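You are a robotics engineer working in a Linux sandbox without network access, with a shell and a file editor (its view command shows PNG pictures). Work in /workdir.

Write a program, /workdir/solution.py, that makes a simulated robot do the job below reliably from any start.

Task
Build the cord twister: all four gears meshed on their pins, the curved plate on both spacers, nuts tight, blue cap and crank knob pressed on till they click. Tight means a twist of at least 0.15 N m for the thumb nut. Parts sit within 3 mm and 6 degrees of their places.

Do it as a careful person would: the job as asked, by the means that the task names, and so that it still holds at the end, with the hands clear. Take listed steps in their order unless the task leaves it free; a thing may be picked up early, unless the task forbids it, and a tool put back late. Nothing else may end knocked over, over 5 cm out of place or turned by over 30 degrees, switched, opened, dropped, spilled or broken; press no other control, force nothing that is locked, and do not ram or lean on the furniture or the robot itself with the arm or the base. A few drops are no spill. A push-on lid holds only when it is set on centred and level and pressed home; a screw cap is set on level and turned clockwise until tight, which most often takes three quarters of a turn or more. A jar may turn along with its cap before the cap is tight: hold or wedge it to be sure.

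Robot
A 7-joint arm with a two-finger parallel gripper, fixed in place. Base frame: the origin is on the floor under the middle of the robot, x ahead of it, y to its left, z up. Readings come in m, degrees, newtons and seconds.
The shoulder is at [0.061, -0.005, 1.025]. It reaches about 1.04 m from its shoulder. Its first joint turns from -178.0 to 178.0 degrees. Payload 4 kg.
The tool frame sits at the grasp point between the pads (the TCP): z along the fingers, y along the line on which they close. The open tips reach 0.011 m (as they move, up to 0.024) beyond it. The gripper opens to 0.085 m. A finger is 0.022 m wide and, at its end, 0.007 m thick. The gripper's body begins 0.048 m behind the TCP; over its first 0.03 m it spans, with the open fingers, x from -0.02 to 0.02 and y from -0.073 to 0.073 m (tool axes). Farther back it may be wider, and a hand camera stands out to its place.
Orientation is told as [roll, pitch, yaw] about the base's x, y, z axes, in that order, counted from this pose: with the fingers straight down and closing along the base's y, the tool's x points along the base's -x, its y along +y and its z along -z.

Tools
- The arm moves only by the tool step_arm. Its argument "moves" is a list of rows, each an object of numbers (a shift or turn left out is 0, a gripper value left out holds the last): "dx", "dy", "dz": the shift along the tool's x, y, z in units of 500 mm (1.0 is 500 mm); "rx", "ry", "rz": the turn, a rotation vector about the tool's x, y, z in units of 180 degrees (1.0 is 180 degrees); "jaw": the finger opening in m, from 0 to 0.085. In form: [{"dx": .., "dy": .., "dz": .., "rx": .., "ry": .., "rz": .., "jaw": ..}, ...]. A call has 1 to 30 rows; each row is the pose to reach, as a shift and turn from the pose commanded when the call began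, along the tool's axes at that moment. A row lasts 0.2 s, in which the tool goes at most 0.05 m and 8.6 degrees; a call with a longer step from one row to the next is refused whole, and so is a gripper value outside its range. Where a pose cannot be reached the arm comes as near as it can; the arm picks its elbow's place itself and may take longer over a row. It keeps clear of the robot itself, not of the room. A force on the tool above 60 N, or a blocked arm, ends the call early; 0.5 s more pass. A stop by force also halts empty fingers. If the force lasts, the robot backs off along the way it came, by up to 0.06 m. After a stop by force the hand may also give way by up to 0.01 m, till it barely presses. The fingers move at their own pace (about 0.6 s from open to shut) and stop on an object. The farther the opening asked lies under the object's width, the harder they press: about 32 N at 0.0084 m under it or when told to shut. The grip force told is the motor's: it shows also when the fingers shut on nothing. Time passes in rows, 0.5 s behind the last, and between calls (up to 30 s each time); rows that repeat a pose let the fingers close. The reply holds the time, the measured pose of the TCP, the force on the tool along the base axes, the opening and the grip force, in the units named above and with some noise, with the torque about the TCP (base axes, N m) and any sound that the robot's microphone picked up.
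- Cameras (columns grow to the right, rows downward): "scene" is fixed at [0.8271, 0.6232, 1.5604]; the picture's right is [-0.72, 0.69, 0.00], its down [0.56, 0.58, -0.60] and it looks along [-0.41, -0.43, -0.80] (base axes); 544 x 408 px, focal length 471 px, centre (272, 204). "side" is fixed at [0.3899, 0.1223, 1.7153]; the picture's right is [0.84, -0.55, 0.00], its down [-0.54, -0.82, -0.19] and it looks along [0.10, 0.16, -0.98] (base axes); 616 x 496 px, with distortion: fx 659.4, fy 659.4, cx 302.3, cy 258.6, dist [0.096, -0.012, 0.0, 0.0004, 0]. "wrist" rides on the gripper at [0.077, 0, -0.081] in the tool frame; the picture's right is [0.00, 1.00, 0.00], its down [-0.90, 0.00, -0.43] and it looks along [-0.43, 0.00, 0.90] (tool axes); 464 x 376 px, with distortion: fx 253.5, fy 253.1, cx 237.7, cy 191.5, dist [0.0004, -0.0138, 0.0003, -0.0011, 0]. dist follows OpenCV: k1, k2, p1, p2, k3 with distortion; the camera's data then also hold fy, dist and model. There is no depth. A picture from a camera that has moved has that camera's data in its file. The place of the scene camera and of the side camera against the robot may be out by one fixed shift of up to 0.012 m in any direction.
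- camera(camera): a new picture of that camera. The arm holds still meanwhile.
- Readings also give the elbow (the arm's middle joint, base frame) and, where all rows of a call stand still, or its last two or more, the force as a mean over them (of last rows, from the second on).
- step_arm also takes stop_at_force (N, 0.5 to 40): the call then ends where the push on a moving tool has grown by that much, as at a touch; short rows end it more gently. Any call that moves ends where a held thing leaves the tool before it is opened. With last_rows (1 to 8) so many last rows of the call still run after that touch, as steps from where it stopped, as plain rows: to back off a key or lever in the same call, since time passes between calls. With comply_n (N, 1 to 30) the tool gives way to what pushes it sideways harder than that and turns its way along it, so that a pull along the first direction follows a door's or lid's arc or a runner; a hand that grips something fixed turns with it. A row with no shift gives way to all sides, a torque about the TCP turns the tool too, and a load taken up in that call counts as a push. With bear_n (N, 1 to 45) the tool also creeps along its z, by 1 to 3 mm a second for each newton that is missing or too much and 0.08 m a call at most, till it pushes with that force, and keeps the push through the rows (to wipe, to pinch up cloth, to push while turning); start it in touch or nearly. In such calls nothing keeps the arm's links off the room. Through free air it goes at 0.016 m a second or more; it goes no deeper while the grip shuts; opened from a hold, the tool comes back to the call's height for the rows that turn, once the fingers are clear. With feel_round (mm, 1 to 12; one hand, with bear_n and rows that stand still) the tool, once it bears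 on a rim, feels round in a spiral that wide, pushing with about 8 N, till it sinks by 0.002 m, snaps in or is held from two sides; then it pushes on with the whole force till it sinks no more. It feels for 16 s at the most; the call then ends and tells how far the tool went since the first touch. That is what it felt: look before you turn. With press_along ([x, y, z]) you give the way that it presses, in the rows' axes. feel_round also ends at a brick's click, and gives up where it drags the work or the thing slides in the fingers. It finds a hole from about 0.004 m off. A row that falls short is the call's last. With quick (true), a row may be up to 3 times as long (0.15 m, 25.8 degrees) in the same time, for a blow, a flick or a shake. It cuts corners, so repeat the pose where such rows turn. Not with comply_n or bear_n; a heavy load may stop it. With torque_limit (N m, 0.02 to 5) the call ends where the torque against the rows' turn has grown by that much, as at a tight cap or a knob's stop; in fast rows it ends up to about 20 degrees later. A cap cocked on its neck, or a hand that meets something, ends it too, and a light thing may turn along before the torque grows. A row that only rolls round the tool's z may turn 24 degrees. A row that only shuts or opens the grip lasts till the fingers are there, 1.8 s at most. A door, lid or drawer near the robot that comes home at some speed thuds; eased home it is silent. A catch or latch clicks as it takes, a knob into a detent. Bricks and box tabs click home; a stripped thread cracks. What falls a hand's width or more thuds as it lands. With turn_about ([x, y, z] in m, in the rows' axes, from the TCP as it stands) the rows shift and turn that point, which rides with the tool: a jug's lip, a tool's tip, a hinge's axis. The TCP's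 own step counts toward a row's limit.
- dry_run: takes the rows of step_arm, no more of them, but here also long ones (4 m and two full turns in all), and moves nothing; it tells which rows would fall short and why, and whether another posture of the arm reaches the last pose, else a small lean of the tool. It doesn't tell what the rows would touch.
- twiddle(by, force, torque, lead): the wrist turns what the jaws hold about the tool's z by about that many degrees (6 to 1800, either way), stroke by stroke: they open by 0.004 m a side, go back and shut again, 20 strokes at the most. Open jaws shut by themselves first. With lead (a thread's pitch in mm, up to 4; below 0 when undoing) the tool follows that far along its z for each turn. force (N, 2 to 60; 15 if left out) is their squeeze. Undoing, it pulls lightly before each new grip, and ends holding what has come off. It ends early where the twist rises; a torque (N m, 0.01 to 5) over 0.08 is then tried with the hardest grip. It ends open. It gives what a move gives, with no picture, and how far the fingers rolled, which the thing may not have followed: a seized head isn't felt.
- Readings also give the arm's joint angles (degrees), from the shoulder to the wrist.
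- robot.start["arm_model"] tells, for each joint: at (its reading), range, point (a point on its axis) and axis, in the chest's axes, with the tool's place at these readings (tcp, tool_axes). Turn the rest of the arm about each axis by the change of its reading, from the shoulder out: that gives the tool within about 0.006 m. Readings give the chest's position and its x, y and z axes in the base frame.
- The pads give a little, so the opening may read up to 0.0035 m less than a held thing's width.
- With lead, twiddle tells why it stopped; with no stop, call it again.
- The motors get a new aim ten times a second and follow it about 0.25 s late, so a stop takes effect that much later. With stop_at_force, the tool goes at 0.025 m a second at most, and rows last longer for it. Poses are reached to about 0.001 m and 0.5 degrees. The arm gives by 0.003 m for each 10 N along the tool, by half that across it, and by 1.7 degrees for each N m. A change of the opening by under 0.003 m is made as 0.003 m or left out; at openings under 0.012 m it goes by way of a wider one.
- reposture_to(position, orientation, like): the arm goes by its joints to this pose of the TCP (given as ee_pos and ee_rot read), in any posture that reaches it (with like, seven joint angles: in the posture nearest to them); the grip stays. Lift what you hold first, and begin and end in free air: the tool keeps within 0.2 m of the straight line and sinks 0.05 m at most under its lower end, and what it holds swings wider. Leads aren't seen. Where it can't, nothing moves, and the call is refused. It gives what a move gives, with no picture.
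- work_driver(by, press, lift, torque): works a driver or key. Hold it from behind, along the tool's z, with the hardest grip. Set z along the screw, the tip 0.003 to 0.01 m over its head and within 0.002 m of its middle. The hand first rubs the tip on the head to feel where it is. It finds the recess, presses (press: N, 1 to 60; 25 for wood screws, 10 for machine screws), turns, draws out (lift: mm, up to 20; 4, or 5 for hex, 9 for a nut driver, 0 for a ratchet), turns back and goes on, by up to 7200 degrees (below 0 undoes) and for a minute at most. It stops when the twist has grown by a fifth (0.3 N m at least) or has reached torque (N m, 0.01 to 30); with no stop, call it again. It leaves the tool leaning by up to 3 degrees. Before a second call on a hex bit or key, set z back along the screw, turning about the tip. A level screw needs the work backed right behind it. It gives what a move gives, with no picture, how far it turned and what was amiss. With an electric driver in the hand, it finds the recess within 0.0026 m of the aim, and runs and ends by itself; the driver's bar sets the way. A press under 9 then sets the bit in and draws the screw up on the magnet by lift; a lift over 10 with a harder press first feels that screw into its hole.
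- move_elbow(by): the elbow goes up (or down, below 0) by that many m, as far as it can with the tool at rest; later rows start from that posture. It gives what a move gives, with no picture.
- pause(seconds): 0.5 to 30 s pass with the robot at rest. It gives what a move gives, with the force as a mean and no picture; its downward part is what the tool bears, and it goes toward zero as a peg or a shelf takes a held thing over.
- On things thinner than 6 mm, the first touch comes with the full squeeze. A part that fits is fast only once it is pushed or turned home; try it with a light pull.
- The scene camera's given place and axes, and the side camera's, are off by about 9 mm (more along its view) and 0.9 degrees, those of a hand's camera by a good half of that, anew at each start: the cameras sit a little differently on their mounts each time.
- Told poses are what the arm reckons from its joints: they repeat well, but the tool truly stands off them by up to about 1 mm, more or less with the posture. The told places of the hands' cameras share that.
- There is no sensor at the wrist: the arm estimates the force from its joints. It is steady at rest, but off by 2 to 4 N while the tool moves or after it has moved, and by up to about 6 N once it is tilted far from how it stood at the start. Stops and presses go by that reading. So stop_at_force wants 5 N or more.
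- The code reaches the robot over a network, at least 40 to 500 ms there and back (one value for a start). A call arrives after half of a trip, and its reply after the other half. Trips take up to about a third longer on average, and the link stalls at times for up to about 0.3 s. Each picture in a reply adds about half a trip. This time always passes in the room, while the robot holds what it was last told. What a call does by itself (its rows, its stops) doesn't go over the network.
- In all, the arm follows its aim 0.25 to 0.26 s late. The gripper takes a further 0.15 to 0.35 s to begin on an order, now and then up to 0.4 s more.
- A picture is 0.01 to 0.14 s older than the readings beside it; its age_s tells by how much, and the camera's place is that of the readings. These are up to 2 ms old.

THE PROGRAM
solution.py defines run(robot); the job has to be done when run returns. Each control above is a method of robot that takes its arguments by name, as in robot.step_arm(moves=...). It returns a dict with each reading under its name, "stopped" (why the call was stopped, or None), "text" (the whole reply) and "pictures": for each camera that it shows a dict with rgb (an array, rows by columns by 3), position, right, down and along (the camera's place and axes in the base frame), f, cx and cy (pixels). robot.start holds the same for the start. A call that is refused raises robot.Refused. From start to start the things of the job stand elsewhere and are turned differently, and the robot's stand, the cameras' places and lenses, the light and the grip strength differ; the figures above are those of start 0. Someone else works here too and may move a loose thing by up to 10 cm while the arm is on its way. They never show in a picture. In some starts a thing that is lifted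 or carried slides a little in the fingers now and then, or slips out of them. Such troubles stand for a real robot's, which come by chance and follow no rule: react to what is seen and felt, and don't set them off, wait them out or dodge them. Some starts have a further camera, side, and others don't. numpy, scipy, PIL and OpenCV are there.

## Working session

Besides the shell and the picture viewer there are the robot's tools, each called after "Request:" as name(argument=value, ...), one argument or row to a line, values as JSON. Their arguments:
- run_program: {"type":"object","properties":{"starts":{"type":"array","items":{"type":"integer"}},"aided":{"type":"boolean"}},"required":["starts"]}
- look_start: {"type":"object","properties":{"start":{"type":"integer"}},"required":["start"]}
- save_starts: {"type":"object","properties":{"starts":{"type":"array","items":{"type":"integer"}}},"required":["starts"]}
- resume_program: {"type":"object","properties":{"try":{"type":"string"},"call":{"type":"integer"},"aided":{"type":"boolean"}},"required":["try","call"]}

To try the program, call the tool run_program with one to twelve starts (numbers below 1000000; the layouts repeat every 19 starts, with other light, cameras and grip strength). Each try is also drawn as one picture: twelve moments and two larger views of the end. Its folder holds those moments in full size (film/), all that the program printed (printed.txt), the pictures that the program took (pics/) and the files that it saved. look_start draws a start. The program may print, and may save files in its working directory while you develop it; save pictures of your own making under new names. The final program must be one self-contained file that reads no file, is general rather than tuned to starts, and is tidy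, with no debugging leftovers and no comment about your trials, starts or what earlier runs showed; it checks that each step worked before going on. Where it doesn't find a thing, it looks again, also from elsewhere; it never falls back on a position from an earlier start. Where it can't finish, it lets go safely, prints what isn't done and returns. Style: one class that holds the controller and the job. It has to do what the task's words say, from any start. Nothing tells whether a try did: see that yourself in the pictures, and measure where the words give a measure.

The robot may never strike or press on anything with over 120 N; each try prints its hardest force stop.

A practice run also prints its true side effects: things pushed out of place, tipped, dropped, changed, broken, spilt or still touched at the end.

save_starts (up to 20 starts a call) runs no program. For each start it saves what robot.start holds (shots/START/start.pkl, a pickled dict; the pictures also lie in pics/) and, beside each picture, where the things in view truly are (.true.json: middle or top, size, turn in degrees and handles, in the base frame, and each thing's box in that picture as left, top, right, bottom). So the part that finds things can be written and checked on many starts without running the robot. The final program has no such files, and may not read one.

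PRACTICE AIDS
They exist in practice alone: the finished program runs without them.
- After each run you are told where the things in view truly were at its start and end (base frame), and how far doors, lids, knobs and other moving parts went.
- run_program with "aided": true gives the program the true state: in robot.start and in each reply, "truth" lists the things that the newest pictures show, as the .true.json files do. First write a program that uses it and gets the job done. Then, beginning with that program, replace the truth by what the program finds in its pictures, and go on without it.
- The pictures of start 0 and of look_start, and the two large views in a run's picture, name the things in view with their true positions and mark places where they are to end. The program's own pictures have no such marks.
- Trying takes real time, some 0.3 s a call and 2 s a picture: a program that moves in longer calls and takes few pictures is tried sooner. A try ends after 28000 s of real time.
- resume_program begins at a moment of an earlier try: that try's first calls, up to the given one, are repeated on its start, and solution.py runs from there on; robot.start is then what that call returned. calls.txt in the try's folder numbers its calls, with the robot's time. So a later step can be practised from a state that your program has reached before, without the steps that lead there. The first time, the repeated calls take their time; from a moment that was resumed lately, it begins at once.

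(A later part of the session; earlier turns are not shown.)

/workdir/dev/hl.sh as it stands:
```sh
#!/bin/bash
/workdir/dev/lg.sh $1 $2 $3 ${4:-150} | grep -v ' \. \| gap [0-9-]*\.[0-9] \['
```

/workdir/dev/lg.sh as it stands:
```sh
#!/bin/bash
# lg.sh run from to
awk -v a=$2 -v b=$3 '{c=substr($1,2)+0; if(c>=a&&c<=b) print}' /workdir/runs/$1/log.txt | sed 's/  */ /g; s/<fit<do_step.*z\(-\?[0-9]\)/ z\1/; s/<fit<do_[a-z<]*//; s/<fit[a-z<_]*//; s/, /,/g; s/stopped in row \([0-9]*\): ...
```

```bash
cd /workdir && dev/lg.sh 023_start229 194 204 200; echo; dev/lg.sh 023_start229 535 553 200; echo; dev/lg.sh 023_start230 310 321 200; echo;  dev/lg.sh 023_start230 462 474 200
```

```text
c194 t309 . travel<reach_for<pick z62.7 F [0.5,1.6,-0.2] w84.7 q [58,50,-2,67,1,50,3] 
c195 t313 . travel<reach_for<pick z63.8 F [0.0,0.8,0.8] w27.5 q [64,65,18,34,-25,78,-110] 
c196 t315 . travel<reach_for<pick z46.9 F [-0.6,2.6,1.8] w27.5 q [64,66,17,35,-26,75,-109] 
c198 t317 . reach_for<pick<pick z15.8 F [-1.0,2.7,-1.1] w28.1 q [65,68,19,36,-28,73,-109] 
c199 t319 . reach_for<pick<pick z-2.9 F [0.2,0.7,-1.8] w28.1 q [65,69,19,37,-28,71,-108] 
c200 t320 . set_jaw<pick<pick z-3.0 F [0.2,0.8,-1.9] w16.8 q [65,69,19,37,-28,71,-108] 
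c201 t322 . pick<pick z11.9 F [0.4,1.0,-2.4] w16.8 q [65,68,19,36,-28,72,-109] 
c201 t322 PICK p58 0.89 moved [-0. -0.2 -0. ] err [-0.1 -0.3 0.8] tilt 0/0 w 16.8 miss [-0.2 0.3 -0. ] [ 0.1 0.1 -0.1]
c202 t323 . travel<start_on z85.8 F [0.0,1.0,0.4] w16.8 q [64,65,19,30,-27,81,-111] 
c203 t327 . travel<start_on z93.3 F [0.8,1.7,0.6] w0.0 q [47,48,0,63,3,66,24] stopped in row 17: the held thing left the tool; the commanded pose is
c203 t327 #### RECOVER 1
c204 t328 . rise<recover<recover<do_step z93.4 F [0.6,1.9,0.9] w0.0 q [47,48,0,63,3,65,24] 

c536 t1176 . close_views<seen_at<seen_at z77.8 F [-0.3,2.2,1.4] w85.3 q [3,35,-38,128,138,21,-124] 
c537 t1176 REFIT True [82. 85. 79. 71. 70. 73.] [0.7 0.1 0.1] yaw 0.2 phase -0.2
c537 t1176 SEEN p143 blue hub cap 0.66 [-0.2 -0.4 0.3] err [ 0.1 -0.6 0.3] tilt 2/0
c537 t1176 ==== STEP crank knob 0 real 3342
c538 t1179 . travel<close_views<locate z151.8 F [0.3,0.7,0.3] w85.3 q [18,18,-15,124,120,0,-112] 
c539 t1187 . reposture<travel<close_views<locate<loca z151.4 F [-0.6,1.2,0.4] w85.3 q [50,19,1,106,1,41,-7] 
c540 t1188 . travel<close_views<locate z151.3 F [-1.1,1.5,0.3] w85.3 q [49,19,1,106,1,42,-6] 
c541 t1189 . travel<close_views<locate z61.5 F [1.5,1.7,2.5] w85.3 q [49,28,1,113,1,25,-7] 
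c543 t1190 . close_views<locate<locate z61.7 F [-0.6,1.9,1.8] w85.3 q [41,28,0,114,0,25,0] 
c545 t1192 . close_views<locate<locate z61.3 F [0.0,2.2,0.9] w85.3 q [33,28,-3,113,0,25,6] 
c546 t1192 LOCATE p145 crank knob 0.84 merit 1.37 err [ 0.3 -0.1 0.4] tilt 90/90
c546 t1192 PLAN 2.88 0/109 > 0/-83 gap 6.00 stage t90 w17
c547 t1195 . travel<reach_for<pick z74.4 F [0.3,2.2,-1.1] w85.3 q [33,27,-3,112,0,28,6] 
c548 t1198 . travel<reach_for<pick z72.2 F [1.5,0.2,2.1] w23.2 q [24,42,-31,87,25,56,89] 
c549 t1199 . travel<reach_for<pick z58.7 F [2.1,1.8,1.8] w23.2 q [24,44,-30,87,25,55,89] 
c551 t1201 . reach_for<pick<pick z23.2 F [1.5,0.5,2.3] w23.2 q [25,47,-29,90,27,49,87] 
c552 t1203 . reach_for<pick<pick z14.5 F [0.5,1.7,1.3] w23.2 q [25,47,-28,91,28,48,87] STOP3
c552 t1203 PICK p147 0.73 moved [-0.4 0.3 0. ] err [-0.1 0.2 0.4] tilt 90/90 w 23.2 miss [ 1.4 -0.8 -8. ] [-0.2 -0. -0. ]
c552 t1203 #### RECOVER 1
c553 t1204 . rise<recover<recover<do_step z93.4 F [-0.5,1.7,0.6] w23.2 q [23,41,-32,86,24,58,90] 

c310 t563 LOCATE p83 thumb nut 0.76 merit 1.54 err [ 0.2 -0.4 0. ] tilt 0/0
c310 t563 PLAN 1.02 9/-55 > 9/72 gap 11.00 fit t0 w27
c311 t567 . travel<reach_for<pick z61.4 F [0.8,-0.4,1.3] w85.1 q [9,50,-2,68,1,49,3] 
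c312 t570 . travel<reach_for<pick z63.4 F [-1.0,-2.1,0.9] w37.6 q [23,64,15,35,-5,75,-56] 
c313 t571 . travel<reach_for<pick z47.0 F [0.6,-1.4,1.2] w37.6 q [23,64,15,38,-5,72,-56] 
c315 t573 . reach_for<pick<pick z12.4 F [-1.1,-1.7,0.7] w37.6 q [23,67,15,39,-6,68,-55] 
c316 t575 . reach_for<pick<pick z-4.2 F [-0.9,-0.6,1.0] w37.6 q [23,68,15,40,-6,66,-56] 
c317 t577 . set_jaw<pick<pick z-4.3 F [-1.0,-0.7,1.1] w25.3 q [23,68,15,40,-6,66,-56] 
c318 t578 . pick<pick z10.7 F [1.8,0.2,-2.0] w25.3 q [23,67,15,39,-6,68,-56] 
c318 t578 PICK p85 0.73 moved [-0.1 -0.1 0. ] err [ 0.1 -0.5 0. ] tilt 0/0 w 25.3 miss [-0.2 -0.8 -0.1] [0.2 0.1 0.1]
c319 t580 . travel<start_on z65.1 F [-0.1,-2.2,0.7] w25.3 q [23,64,15,35,-5,74,-56] 
c320 t582 . travel<start_on z74.9 F [-1.4,-1.2,2.1] w0.0 q [23,57,6,47,-1,70,-21] stopped in row 6: the held thing left the tool; the commanded pose is 
c320 t582 #### RECOVER 1
c321 t583 . rise<recover<recover<do_step z93.0 F [-1.2,0.2,1.9] w0.0 q [23,57,6,45,-1,73,-21] 

c463 t1184 . close_views<locate<locate z59.1 F [-1.7,0.6,3.1] w85.1 q [42,46,-8,76,-4,49,55] 
c465 t1185 . close_views<locate<locate z60.5 F [-1.4,-1.5,3.0] w85.1 q [40,51,-8,66,-3,55,57] 
c466 t1185 LOCATE p126 blue hub cap 0.83 merit 1.34 err [ 0.4 -0.1 -0. ] tilt 0/0
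c466 t1185 PLAN 1.03 0/45 > 0/76 gap 11.00 fit t0 w19
c467 t1190 . travel<reach_for<pick z62.1 F [-1.4,-2.0,0.5] w29.7 q [55,56,-2,52,2,70,43] 
c468 t1191 . travel<reach_for<pick z55.9 F [-2.6,-0.4,3.1] w29.7 q [55,57,-2,53,2,69,44] 
c470 t1193 . reach_for<pick<pick z18.8 F [-1.0,-0.7,2.5] w29.7 q [54,59,-2,55,2,65,43] 
c471 t1194 . reach_for<pick<pick z3.8 F [-1.6,-0.2,3.9] w29.7 q [54,60,-2,55,2,64,44] 
c472 t1196 . set_jaw<pick<pick z4.1 F [-1.5,-0.1,3.9] w0.0 q [54,60,-2,55,2,64,44] 
c473 t1198 . set_jaw<pick<pick z4.1 F [-1.5,-0.1,3.9] w29.9 q [54,60,-2,55,2,64,44] 
c473 t1198 PICK p128 0.91 moved [ 0.3 -0.3 -0. ] err [ 0.6 -0.4 -0.1] tilt 0/0 w 29.9 miss [ 0.8 0. -0.1] [ 0.1 -0. -0.3]
c473 t1198 #### RECOVER 1
c474 t1199 . rise<recover<recover<do_step z93.0 F [-1.5,0.1,0.4] w29.9 q [55,55,-1,50,1,74,44] 
```

```bash
cd /workdir && dev/hl.sh 023_start229 545 700 200; grep "c552" runs/023_start229/log.txt | head -1 | cut -c1-400; grep -h "STOCK" runs/023_start229/log.txt | grep -o "knob:[0-9/@,]*" | tr '\n' ' '; echo; dev/hl.sh 023_start241 490 600 200; dev/hl.sh 023_start244 105 160 220
```

```text
c546 t1192 LOCATE p145 crank knob 0.84 merit 1.37 err [ 0.3 -0.1 0.4] tilt 90/90
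c546 t1192 PLAN 2.88 0/109 > 0/-83 gap 6.00 stage t90 w17
c552 t1203 PICK p147 0.73 moved [-0.4 0.3 0. ] err [-0.1 0.2 0.4] tilt 90/90 w 23.2 miss [ 1.4 -0.8 -8. ] [-0.2 -0. -0. ]
c552 t1203 #### RECOVER 1
c580 t1228 REFIT True [70. 75. 71. 82. 73. 75.] [-0.3 0.1 -0.1] yaw 0.0 phase -0.1
c580 t1228 STOCK knob:61/80@406,364 knob:28/29@654,682 knob:28/27@271,477
c586 t1244 LOCATE p162 crank knob 0.84 merit 1.43 err [ 0.3 -0.1 0.6] tilt 90/90
c586 t1244 PLAN 2.83 0/109 > 0/71 gap 6.00 stage t90 w17
c594 t1258 PICK p164 0.77 moved [-0.2 0.2 -0. ] err [0.1 0.1 0.6] tilt 90/90 w 16.8 miss [ 0.5 -1.2 -0.3] [-0.1 0.1 -0.2]
c598 t1263 HOLD p165 0.73 slid 0.68 far 0.30 [ 0.1 -0.1 -0. ] [0. 0.3 0.2] err [0.3 0.6 1. ] tilt 91/90
c609 t1275 LOCATE p167 crank knob 0.64 merit 2.00 err [ 0.3 0.5 -0.2] tilt 90/97
c609 t1275 PLAN 2.06 45/83 > -45/-101 gap 11.00 fit t0 w17
c616 t1288 PICK p169 0.71 moved [ 0.1 -0.1 0.1] err [ 0.4 0.4 -0.2] tilt 90/97 w 16.8 miss [-0.4 0.4 0. ] [-0.3 -0. 0.1]
c620 t1295 REFIT True [92. 72.] [-0.8 0.2 0.1] yaw -0.1 phase 0.3
c622 t1296 HOLD p171 0.59 slid 0.59 far 3.05 [ 1.1 0.3 -0.1] [-0.4 2.9 0.4] err [ 0.1 -1.1 1. ] tilt 3/6
c622 t1296 REFIT True [88. 70.] [-0.4 0.1 0. ] yaw -0.4 phase 0.5
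c648 t1334 REFIT True [79. 84. 71. 67. 74. 69.] [1.4 0.1 0.5] yaw 0.3 phase 1.5
c648 t1334 SEEN p174 crank knob 0.52 [-0.4 -0.6 1.9] err [-0.4 -0.5 1.3] tilt 1/0
c663 t1361 REFIT True [77. 81. 79. 67. 73. 67.] [-0.2 0.1 -0. ] yaw 0.0 phase 0.4
c663 t1361 SEEN p177 crank knob 0.53 [-0.4 -0.5 0.1] err [-0.3 -0.2 0.6] tilt 0/0
c664 t1364 END real 3730
c552 t1203    . reach_for<pick<pick<fit z14.5 F [0.5, 1.7, 1.3] w23.2 q [25, 47, -28, 91, 28, 48, 87] stopped in row 3: the force on the tool changed by as much as was aske
knob:60/80@406,363 knob:29/31@609,634 knob:59/77@406,364 knob:29/28@506,440 knob:24/30@662,669 knob:61/80@406,364 knob:28/29@654,682 knob:28/27@271,477 
c491 t1084 LOCATE p128 crank knob 0.68 merit 2.00 err [-0.3 -0.1 1.7] tilt 90/90
c491 t1084 PLAN 2.28 36/-82 > -52/-81 gap 11.00 fit t0 w17
c498 t1097 PICK p130 0.68 moved [-0.6 0.3 0. ] err [-0.9 0.3 1.8] tilt 90/90 w 16.8 miss [-0.8 0. 0.1] [ 0. 0.1 -0.1]
c502 t1102 REFIT True [59. 61.] [-0.3 0.3 -0.1] yaw -0.3 phase 0.2
c504 t1103 HOLD p132 0.55 slid 0.55 SLID far 3.85 [ 1.4 0.1 -1.1] [ 0.4 -5.7 -0.9] err [ 1.3 -1.4 0.3] tilt 5/0
c504 t1103 REFIT True [40. 69.] [ 0.4 -0.2 -0.1] yaw -0.2 phase 0.0
c510 t1114 HOLD p133 0.62 slid 0.64 SLID far 5.19 [-3.1 -0.5 3.1] [ 0. -1.1 -0. ] err [-1.7 2.8 0.3] tilt 1/7
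c510 t1114 #### RECOVER 1
c514 t1120 HOLD p134 0.55 slid 0.61 SLID far 8.24 [ 1.6 0.2 -1.3] [-0.6 8.8 1.1] err [-0.1 0.7 0.4] tilt 99/98
c546 t1149 REFIT True [72. 74. 75. 68. 65. 71.] [-0. -0.4 0. ] yaw 0.7 phase -0.8
c546 t1149 STOCK knob:56/66@433,412 knob:32/29@698,633 knob:26/31@676,541
c552 t1166 LOCATE p149 crank knob 0.63 merit 1.23 err [-0.4 0.4 1.1] tilt 90/90
c552 t1166 PLAN 2.22 37/-82 > -52/-81 gap 11.00 fit t0 w17
c559 t1180 PICK p151 0.72 moved [-0.4 0.5 -0. ] err [-0.7 1. 1.1] tilt 90/90 w 16.8 miss [-0.2 0.9 -0.7] [-0.1 0.1 0. ]
c563 t1185 REFIT True [66. 61.] [-0. 0.8 -0. ] yaw -0.3 phase 0.1
c565 t1186 HOLD p153 0.53 slid 0.55 SLID far 3.34 [ 0.8 0.2 -0.5] [ 0.2 -6. -0.6] err [ 1.6 -1.4 0.8] tilt 6/1
c565 t1186 REFIT True [54. 72.] [ 0.1 -0.6 -0. ] yaw -0.0 phase -0.1
c587 t1217 REFIT True [70. 79. 79. 57. 56. 60.] [0. 0.1 0.2] yaw 0.1 phase -1.8
c587 t1217 SEEN p156 crank knob 0.64 [ 0.6 -0.6 0.4] err [-0.9 0. 0.9] tilt 1/0
c588 t1220 END real 3422
c107 t147 REFIT True [57. 60. 60. 66. 62. 60.] [-0.3 -0.3 -0.4] yaw -0.2 phase 0.3
c107 t147 SEEN p36 white hook gear 0.76 [-0.5 0.2 0.6] err [-0.5 -0.6 0.4] tilt 0/0 yaw -0.4
c107 t147 ==== STEP white hook gear 1 real 420
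c116 t160 LOCATE p38 white hook gear 0.09 merit 1.29 err [-70.4 -8.8 -8.8] tilt 0/0 yaw 11.3
c116 t160 #### RECOVER 1
c143 t180 REFIT True [59. 67. 60. 65. 61. 62.] [-0.2 0.4 0. ] yaw 0.1 phase 0.0
c143 t180 STOCK acer:76/85@425,570 nut:81/78@589,197 cap:66/90@536,498 late:67/86@628,311 acer:59/84@577,459 nut:67/72@738,246 gear:66/65@372,472 gear:59/70@620,120 knob:48/65@484,546 acer:50/37@535,324 acer:52/29@590,37
c149 t208 LOCATE p54 white hook gear 0.75 merit 1.32 err [0.2 0.1 1. ] tilt 0/0 yaw 0.1
c149 t208 PLAN 1.12 0/-55 > 0/-91 gap 11.00 fit t0 w14
c157 t220 PICK p56 0.69 moved [-0. 0.3 -0. ] err [0.2 0.4 1. ] tilt 0/0 yaw 0.1 w 13.1 miss [-0.1 0.6 0. ] [-0.2 0.1 0. ]
c160 t224 REFIT True [64. 64.] [ 0.2 -0.1 0.3] yaw -0.1 phase -0.0
```

```bash
cd /workdir && for r in runs/023_*; do awk -v r=${r##*start} '/STEP crank/{f=1} f&&/HOLD|PLAN|gap|RECOVER|SEEN/{print r,$0}' $r/log.txt | grep -v "gap [0-9.]* \[" | cut -c1-150; done; cat dev/h2.py
```

```text
228 c454 t1113 PLAN 5.81 0/-3 > 0/-17 gap 8.00 stage t89 w60
228 c465 t1133 HOLD p121 0.73 slid 0.68  far 1.24 [0.5 0.3 0.2] [-0.5  0.1  0.9] err [ 0.5 -0.8  0.7] tilt 89/90
228 c476 t1146 PLAN 2.37 30/91 > -59/-142 gap 11.00 fit t0 w17
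228 c491 t1174 HOLD p127 0.63 slid 0.58  far 0.57 [0.2 0.4 0.3] [-0.2  0.1  0. ] err [-1.  -0.8 -0.6] tilt 0/0
228 c501 t1188      gap -0.7 [ 0.5 -0.3]
228 c512 t1206 SEEN p130 crank knob 0.42 [-0.8 -0.4  0.4] err [ 0.1 -0.4  0.4] tilt 1/0
229 c546 t1192 PLAN 2.88 0/109 > 0/-83 gap 6.00 stage t90 w17
229 c552 t1203 #### RECOVER 1
229 c586 t1244 PLAN 2.83 0/109 > 0/71 gap 6.00 stage t90 w17
229 c598 t1263 HOLD p165 0.73 slid 0.68  far 0.30 [ 0.1 -0.1 -0. ] [0.  0.3 0.2] err [0.3 0.6 1. ] tilt 91/90
229 c609 t1275 PLAN 2.06 45/83 > -45/-101 gap 11.00 fit t0 w17
229 c622 t1296 HOLD p171 0.59 slid 0.59  far 3.05 [ 1.1  0.3 -0.1] [-0.4  2.9  0.4] err [ 0.1 -1.1  1. ] tilt 3/6
229 c636 t1318      gap -0.0 [-0.8 -1.1]
229 c637 t1319      gap -0.6 [-0.7 -1.2]
229 c648 t1334 SEEN p174 crank knob 0.52 [-0.4 -0.6  1.9] err [-0.4 -0.5  1.3] tilt 1/0
229 c663 t1361 SEEN p177 crank knob 0.53 [-0.4 -0.5  0.1] err [-0.3 -0.2  0.6] tilt 0/0
230 c547 t1313 PLAN 3.24 17/43 > -60/143 gap 11.00 fit t0 w17
230 c560 t1335 HOLD p156 0.68 slid 0.62  far 2.22 [ 1.4 -0.   0.5] [-0.1  1.8  0.3] err [-1.4 -0.5  0.3] tilt 2/0
230 c566 t1347 HOLD p157 0.64 slid 0.59  far 0.71 [-0.5  0.2 -0. ] [ 0.1 -0.2 -0.7] err [0.  0.6 0.4] tilt 1/1
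230 c577 t1368      gap -0.1 [-0.2 -1.1]
230 c578 t1369      gap -0.0 [-0.1 -1.5]
230 c579 t1370      gap -0.4 [-0.1 -2. ]
230 c580 t1372      gap -2.9 [ 0.1 -2. ]
230 c591 t1390 SEEN p160 crank knob 0.44 [-0.8 -0.5  1.1] err [ 0.4  0.2 -0.5] tilt 1/0
230 c606 t1421 SEEN p163 crank knob 0.47 [-0.7 -0.6  0.6] err [-0.7  0.1  0.2] tilt 1/0
231 c446 t959 PLAN 2.27 30/-35 > -59/-125 gap 11.00 fit t0 w17
231 c460 t979 HOLD p122 0.66 slid 0.62  far 0.82 [-0.6  0.2 -0.2] [-0.  -0.6 -0.1] err [-0.5 -0.4 -0.1] tilt 1/0
231 c471 t990      gap -0.5 [-0.7  0.2]
231 c482 t1004 SEEN p125 crank knob 0.49 [-0.6 -0.5  0.4] err [-0.6 -0.3  0.1] tilt 0/0
232 c567 t1204 PLAN 1.82 -15/-120 > -15/68 gap 11.00 stage t89 w17
232 c579 t1226 HOLD p171 0.73 slid 0.69  far 1.51 [ 0.5 -0.1 -0.2] [ 0.1  1.8 -0.1] err [-0.8  0.9  1.4] tilt 92/91
232 c591 t1239 PLAN 2.36 29/69 > -59/-121 gap 11.00 fit t0 w17
232 c605 t1260 HOLD p177 0.62 slid 0.59  far 0.68 [ 0.3  0.2 -0.3] [ 0.   0.5 -0.4] err [-0.8 -1.   0.8] tilt 1/0
232 c616 t1278      gap -0.4 [ 1.  -0.7]
232 c627 t1292 SEEN p180 crank knob 0.51 [-0.6 -0.4  0.4] err [-1.2 -0.5  0.5] tilt 0/0
233 c467 t1022 PLAN 2.28 43/-91 > -53/-139 gap 11.00 fit t0 w17
233 c481 t1051 HOLD p126 0.57 slid 0.53  far 1.60 [1.1 0.2 0.1] [ 0.3  0.9 -1. ] err [ 0.4 -1.1 -1. ] tilt 2/1
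233 c491 t1062      gap -0.1 [-2.8  1.1]
233 c492 t1063      gap -0.5 [-2.7  0.8]
233 c502 t1076 SEEN p129 crank knob 0.64 [0.3 0.2 0.2] err [ 0.2 -0.3 -1.1] tilt 1/0
234 c542 t1264 PLAN 2.24 36/57 > -53/-118 gap 11.00 fit t0 w17
234 c557 t1288 HOLD p149 0.63 slid 0.58  far 0.32 [ 0.2 -0.  -0. ] [-0.  -0.2  0.1] err [ 0.3 -0.8  0.6] tilt 0/1
234 c567 t1301      gap -0.7 [-0.1 -0.6]
234 c578 t1317 SEEN p152 crank knob 0.48 [-0.5 -0.5  0.4] err [0.2 0.1 0.3] tilt 0/0
235 c426 t951 PLAN 2.84 -29/18 > 60/-81 gap 11.00 fit t1 w17
235 c439 t979 #### RECOVER 1
235 c474 t1025 PLAN 4.13 30/-30 > 29/-30 gap 8.00 stage t89 w60
235 c486 t1043 HOLD p138 0.84 slid 0.79  far 0.35 [0.1 0.1 0.1] [0.2 0.1 0.3] err [-0.  -0.5 -0.1] tilt 90/91
235 c497 t1056 PLAN 2.27 50/61 > -44/64 gap 11.00 fit t1 w17
235 c510 t1076 HOLD p144 0.66 slid 0.61  far 0.67 [0.5 0.1 0.3] [-0.1 -0.6  0.1] err [ 0.2  1.  -0.1] tilt 1/2
235 c519 t1087      gap -0.1 [0.7 0.3]
235 c520 t1088      gap -0.1 [0.8 0.3]
235 c521 t1089      gap -1.0 [0.5 0.4]
235 c531 t1101 SEEN p147 crank knob 0.49 [ 0.5 -0.6  0.3] err [-0.3 -0.1  0.1] tilt 1/1
236 c484 t1147 PLAN 3.54 12/2 > 12/-4 gap 8.00 stage t89 w60
236 c496 t1166 HOLD p129 0.81 slid 0.76  far 0.70 [-0.3  0.3  0.1] [ 0.5 -0.1  0.7] err [0.8 0.6 0.8] tilt 91/90
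236 c507 t1180 PLAN 2.33 29/88 > -59/-93 gap 11.00 fit t0 w17
236 c521 t1205 HOLD p135 0.63 slid 0.62  far 0.57 [ 0.  -0.2  0.1] [ 0.2 -0.4 -0.3] err [0.2 0.  0.1] tilt 0/1
236 c544 t1243 SEEN p138 crank knob 0.50 [-0.3 -0.1 -0.4] err [ 0.9  0.6 -0.8] tilt 0/0
238 c457 t1062 PLAN 3.24 0/9 > 0/6 gap 8.00 stage t89 w60
238 c468 t1078 HOLD p121 0.71 slid 0.69  far 0.81 [-0.2 -0.   0.3] [-0.4 -0.2 -1.2] err [0.7 1.3 1.2] tilt 90/90
238 c479 t1089 PLAN 2.23 36/-87 > -52/-98 gap 11.00 fit t0 w17
238 c492 t1107 HOLD p127 0.60 slid 0.58  far 0.54 [ 0.   0.2 -0.1] [-0.2 -0.6  0.2] err [ 0.5 -0.6  0.3] tilt 1/0
238 c513 t1138 SEEN p130 crank knob 0.48 [-0.6 -0.5  0.7] err [-0.1 -0.1  0.1] tilt 0/0
241 c467 t1051 PLAN 1.57 0/-151 > 0/-81 gap 11.00 stage t90 w17
241 c479 t1071 HOLD p126 0.67 slid 0.62  far 0.22 [ 0.  -0.1 -0.1] [ 0.  -0.1  0. ] err [0.4 0.8 1.4] tilt 90/90
241 c491 t1084 PLAN 2.28 36/-82 > -52/-81 gap 11.00 fit t0 w17
241 c504 t1103 HOLD p132 0.55 slid 0.55 SLID far 3.85 [ 1.4  0.1 -1.1] [ 0.4 -5.7 -0.9] err [ 1.3 -1.4  0.3] tilt 5/0
241 c510 t1114 HOLD p133 0.62 slid 0.64 SLID far 5.19 [-3.1 -0.5  3.1] [ 0.  -1.1 -0. ] err [-1.7  2.8  0.3] tilt 1/7
241 c510 t1114 #### RECOVER 1
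241 c514 t1120 HOLD p134 0.55 slid 0.61 SLID far 8.24 [ 1.6  0.2 -1.3] [-0.6  8.8  1.1] err [-0.1  0.7  0.4] tilt 99/98
241 c552 t1166 PLAN 2.22 37/-82 > -52/-81 gap 11.00 fit t0 w17
241 c565 t1186 HOLD p153 0.53 slid 0.55 SLID far 3.34 [ 0.8  0.2 -0.5] [ 0.2 -6.  -0.6] err [ 1.6 -1.4  0.8] tilt 6/1
241 c576 t1199      gap -0.1 [0.5 0.9]
241 c587 t1217 SEEN p156 crank knob 0.64 [ 0.6 -0.6  0.4] err [-0.9  0.   0.9] tilt 1/0
244 c486 t1029 PLAN 3.19 6/42 > 15/97 gap 8.00 stage t89 w10
244 c498 t1044 HOLD p137 0.91 slid 0.86  far 0.45 [ 0.3 -0.2 -0.1] [ 0.1  0.2 -0. ] err [-0.1  0.2  0.3] tilt 90/90
244 c510 t1056 PLAN 2.33 30/-87 > -59/-120 gap 11.00 fit t0 w17
244 c523 t1074 HOLD p143 0.55 slid 0.50  far 2.22 [ 1.2 -0.3 -0.1] [-0.3  1.6  1.5] err [ 0.8 -0.3  0. ] tilt 2/0
244 c533 t1084      gap -0.0 [-0.6  0.5]
244 c534 t1085      gap -1.1 [-0.5  0.3]
244 c544 t1098 SEEN p146 crank knob 0.75 [-0.7 -0.8  0.4] err [0.  0.3 0.7] tilt 1/0
exec(open('/workdir/dev/lib.py').read())
def old(view,K,hold,width):
    solids=K.rough; pivot = view.hand @ frame((tip_reach(width) - 6 * MM) * UP)
    spins = {RED_GEAR.name: (0, -3, 3, -6, 6), HOOK_GEAR.name: (0, -7, 7)}.get(K.name, [0])
    pose, score = max((refine_pose([view], K, view.hand @ hold @ spin(a),(0.5, 0.5, 0.4, 1.5, 1.5, 2), solids=solids, pivot=pivot) for a in spins), key=lambda fit: fit[1])
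    fits = [(pose, score)]; down = -pivot[2, :3]
    for drop, x, tip in product((0, 3, 6), (0, -3, 3), (0, -10, 10)):
        start = nudged(pivot, [*(drop * down + [x, 0, 0]), 0, tip, 0]) @ inverse(pivot) @ pose
        slid, score = refine_pose([view], K, start, (2, 0.5, 2, 1, 6, 1),(5, 3.5, 2.5, 2, 1.5, 1.5), solids, pivot)
        fits.append((slid, score - 0.08))
    return max(fits, key=lambda fit: fit[1])
def new(view,K,hold,width):
    solids=K.rough; pivot = view.hand @ frame((tip_reach(width) - 6 * MM) * UP)
    spins = {RED_GEAR.name: (0, -3, 3, -6, 6), HOOK_GEAR.name: (0, -7, 7)}.get(K.name, [0])
    pose, score = max((refine_pose([view], K, view.hand @ hold @ spin(a),(0.5, 0.5, 0.3, 1.5, 1.5, 2), solids=solids, pivot=pivot) for a in spins), key=lambda fit: fit[1])
    fits = [(pose, score)]; y=pivot[:3,1]; x=unit(np.cross(y,-UP)); pivot=frame(pivot[:3,3],np.c_[x,y,np.cross(x,y)])
    slides=[((x,0,0),(2,.5,.2)) for x in (-3,0,3)]+[((0,0,d),(.2,.5,2)) for d in (3,6)]
    for (shift,sigma), tip in product(slides, (0, -10, 10)):
        start = nudged(pivot, [*shift, 0, tip, 0]) @ inverse(pivot) @ pose
        slid, score = refine_pose([view], K, start, (*sigma, 1, 6, 1),(5, 3.5, 2.5, 2, 1.5, 1.5), solids, pivot)
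        far=np.linalg.norm(apply(slid,K.middle)-apply(pose,K.middle))
        fits.append((slid, score - .06 - .012*far/MM))
    best=max(fits, key=lambda fit: fit[1]); global SL; SL=(best is not fits[0], fits[0][1], best[1], np.linalg.norm(apply(best[0],K.middle)-apply(view.hand@hold,K.middle))/MM)
    return best
E=pickle.load(open('/workdir/dev/holds.pkl','rb')); mode=sys.argv[1]; step=int(sys.argv[2]); S={}
for e in E[::step]:
    e=Record(**e); K=KN[e.K]; v=Record(**e.v); v.rgb=np.float32(v.rgb); v.cover=np.float32(v.cover); hold=e.hold
    if mode=='drop': hold=inverse(v.hand)@shifted(v.hand@hold,.005*UP)
    if mode=='x': hold=frame([.003,0,0])@hold
    if mode=='tip': p=frame((tip_reach(e.width)-.006)*UP); hold=nudged(p,[0,0,0,0,8,0])@inverse(p)@hold
    R=[]
    for f in (old,new):
        P,sc=f(v,K,hold,e.width); er=(apply(P,[0,.0254,.003] if K is PLATE else [0,0,K.top/2])-e.t['centre'])*1e3; R.append(er); S.setdefault(K.name,[]).append((np.hypot(*er[:2]),abs(er[2])))
    if (np.linalg.norm(R[0]-R[1])>1 or SL[0]) and mode=='real': print(e.run,e.i,K.name,*R,np.array(SL))
for k,v in S.items(): v=np.array(v); print(mode,k,len(v)//2,*['%s xy %s z %s'%(n,np.percentile(v[j::2,0],[50,90,100]).round(1),np.percentile(v[j::2,1],[50,90,100]).round(1)) for j,n in enumerate(('old','new'))])
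```

```bash
cd /workdir && export OMP_NUM_THREADS=1 && cat dev/pv.py && python3 dev/pv.py 023_start241 3 131c 132c 132oc 153c 153oc 152c
```

```text
exec(open('/workdir/dev/lib.py').read())
# pv.py run scale idx... ('o' suffix: overlay found, 'c' crop about found)
V=views_of(sys.argv[1]); sc=float(sys.argv[2]); ims=[]
for a in sys.argv[3:]:
    i=int(a.rstrip('oc')); v=V[i]; f=next((w.l['found'] for w in V[i:i+3] if 'found' in w.l),None)
    K=KN[f[0]] if f else None; it=[(K.solids,f[1])] if 'o' in a else ()
    if 'c' in a: r=int(max(K.radius,K.top/2)*1.5*250/np.linalg.norm(f[1][:3,3]-v.pose[:3,3]))+15; ims.append(crop(v,apply(f[1],K.middle),r,160*sc/r,it))
    elif it: ims.append(overlay(v,[(S,inverse(v.pose)@P) for S,P in it],sc=sc,box=(0,0,464,376)))
    else: ims.append(cv2.resize(v.rgb.astype(np.uint8),None,fx=sc,fy=sc))
sheet(ims,'/workdir/v/a.png',min(len(ims),int(1400//max(i.shape[1] for i in ims))),1.,sys.argv[3:])
```

View /workdir/v/a.png

```text
read_image /workdir/v/a.png failed: ret.returncode=1, ret.stderr=b'convert: the picture is 960x5760 pixels; each side may be at most 4096\n'
```

```bash
cd /workdir && export OMP_NUM_THREADS=1 && python3 dev/pv.py 023_start241 1.4 131c 132c 132oc 152c 153c 153oc
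```

```text
(no output)
```

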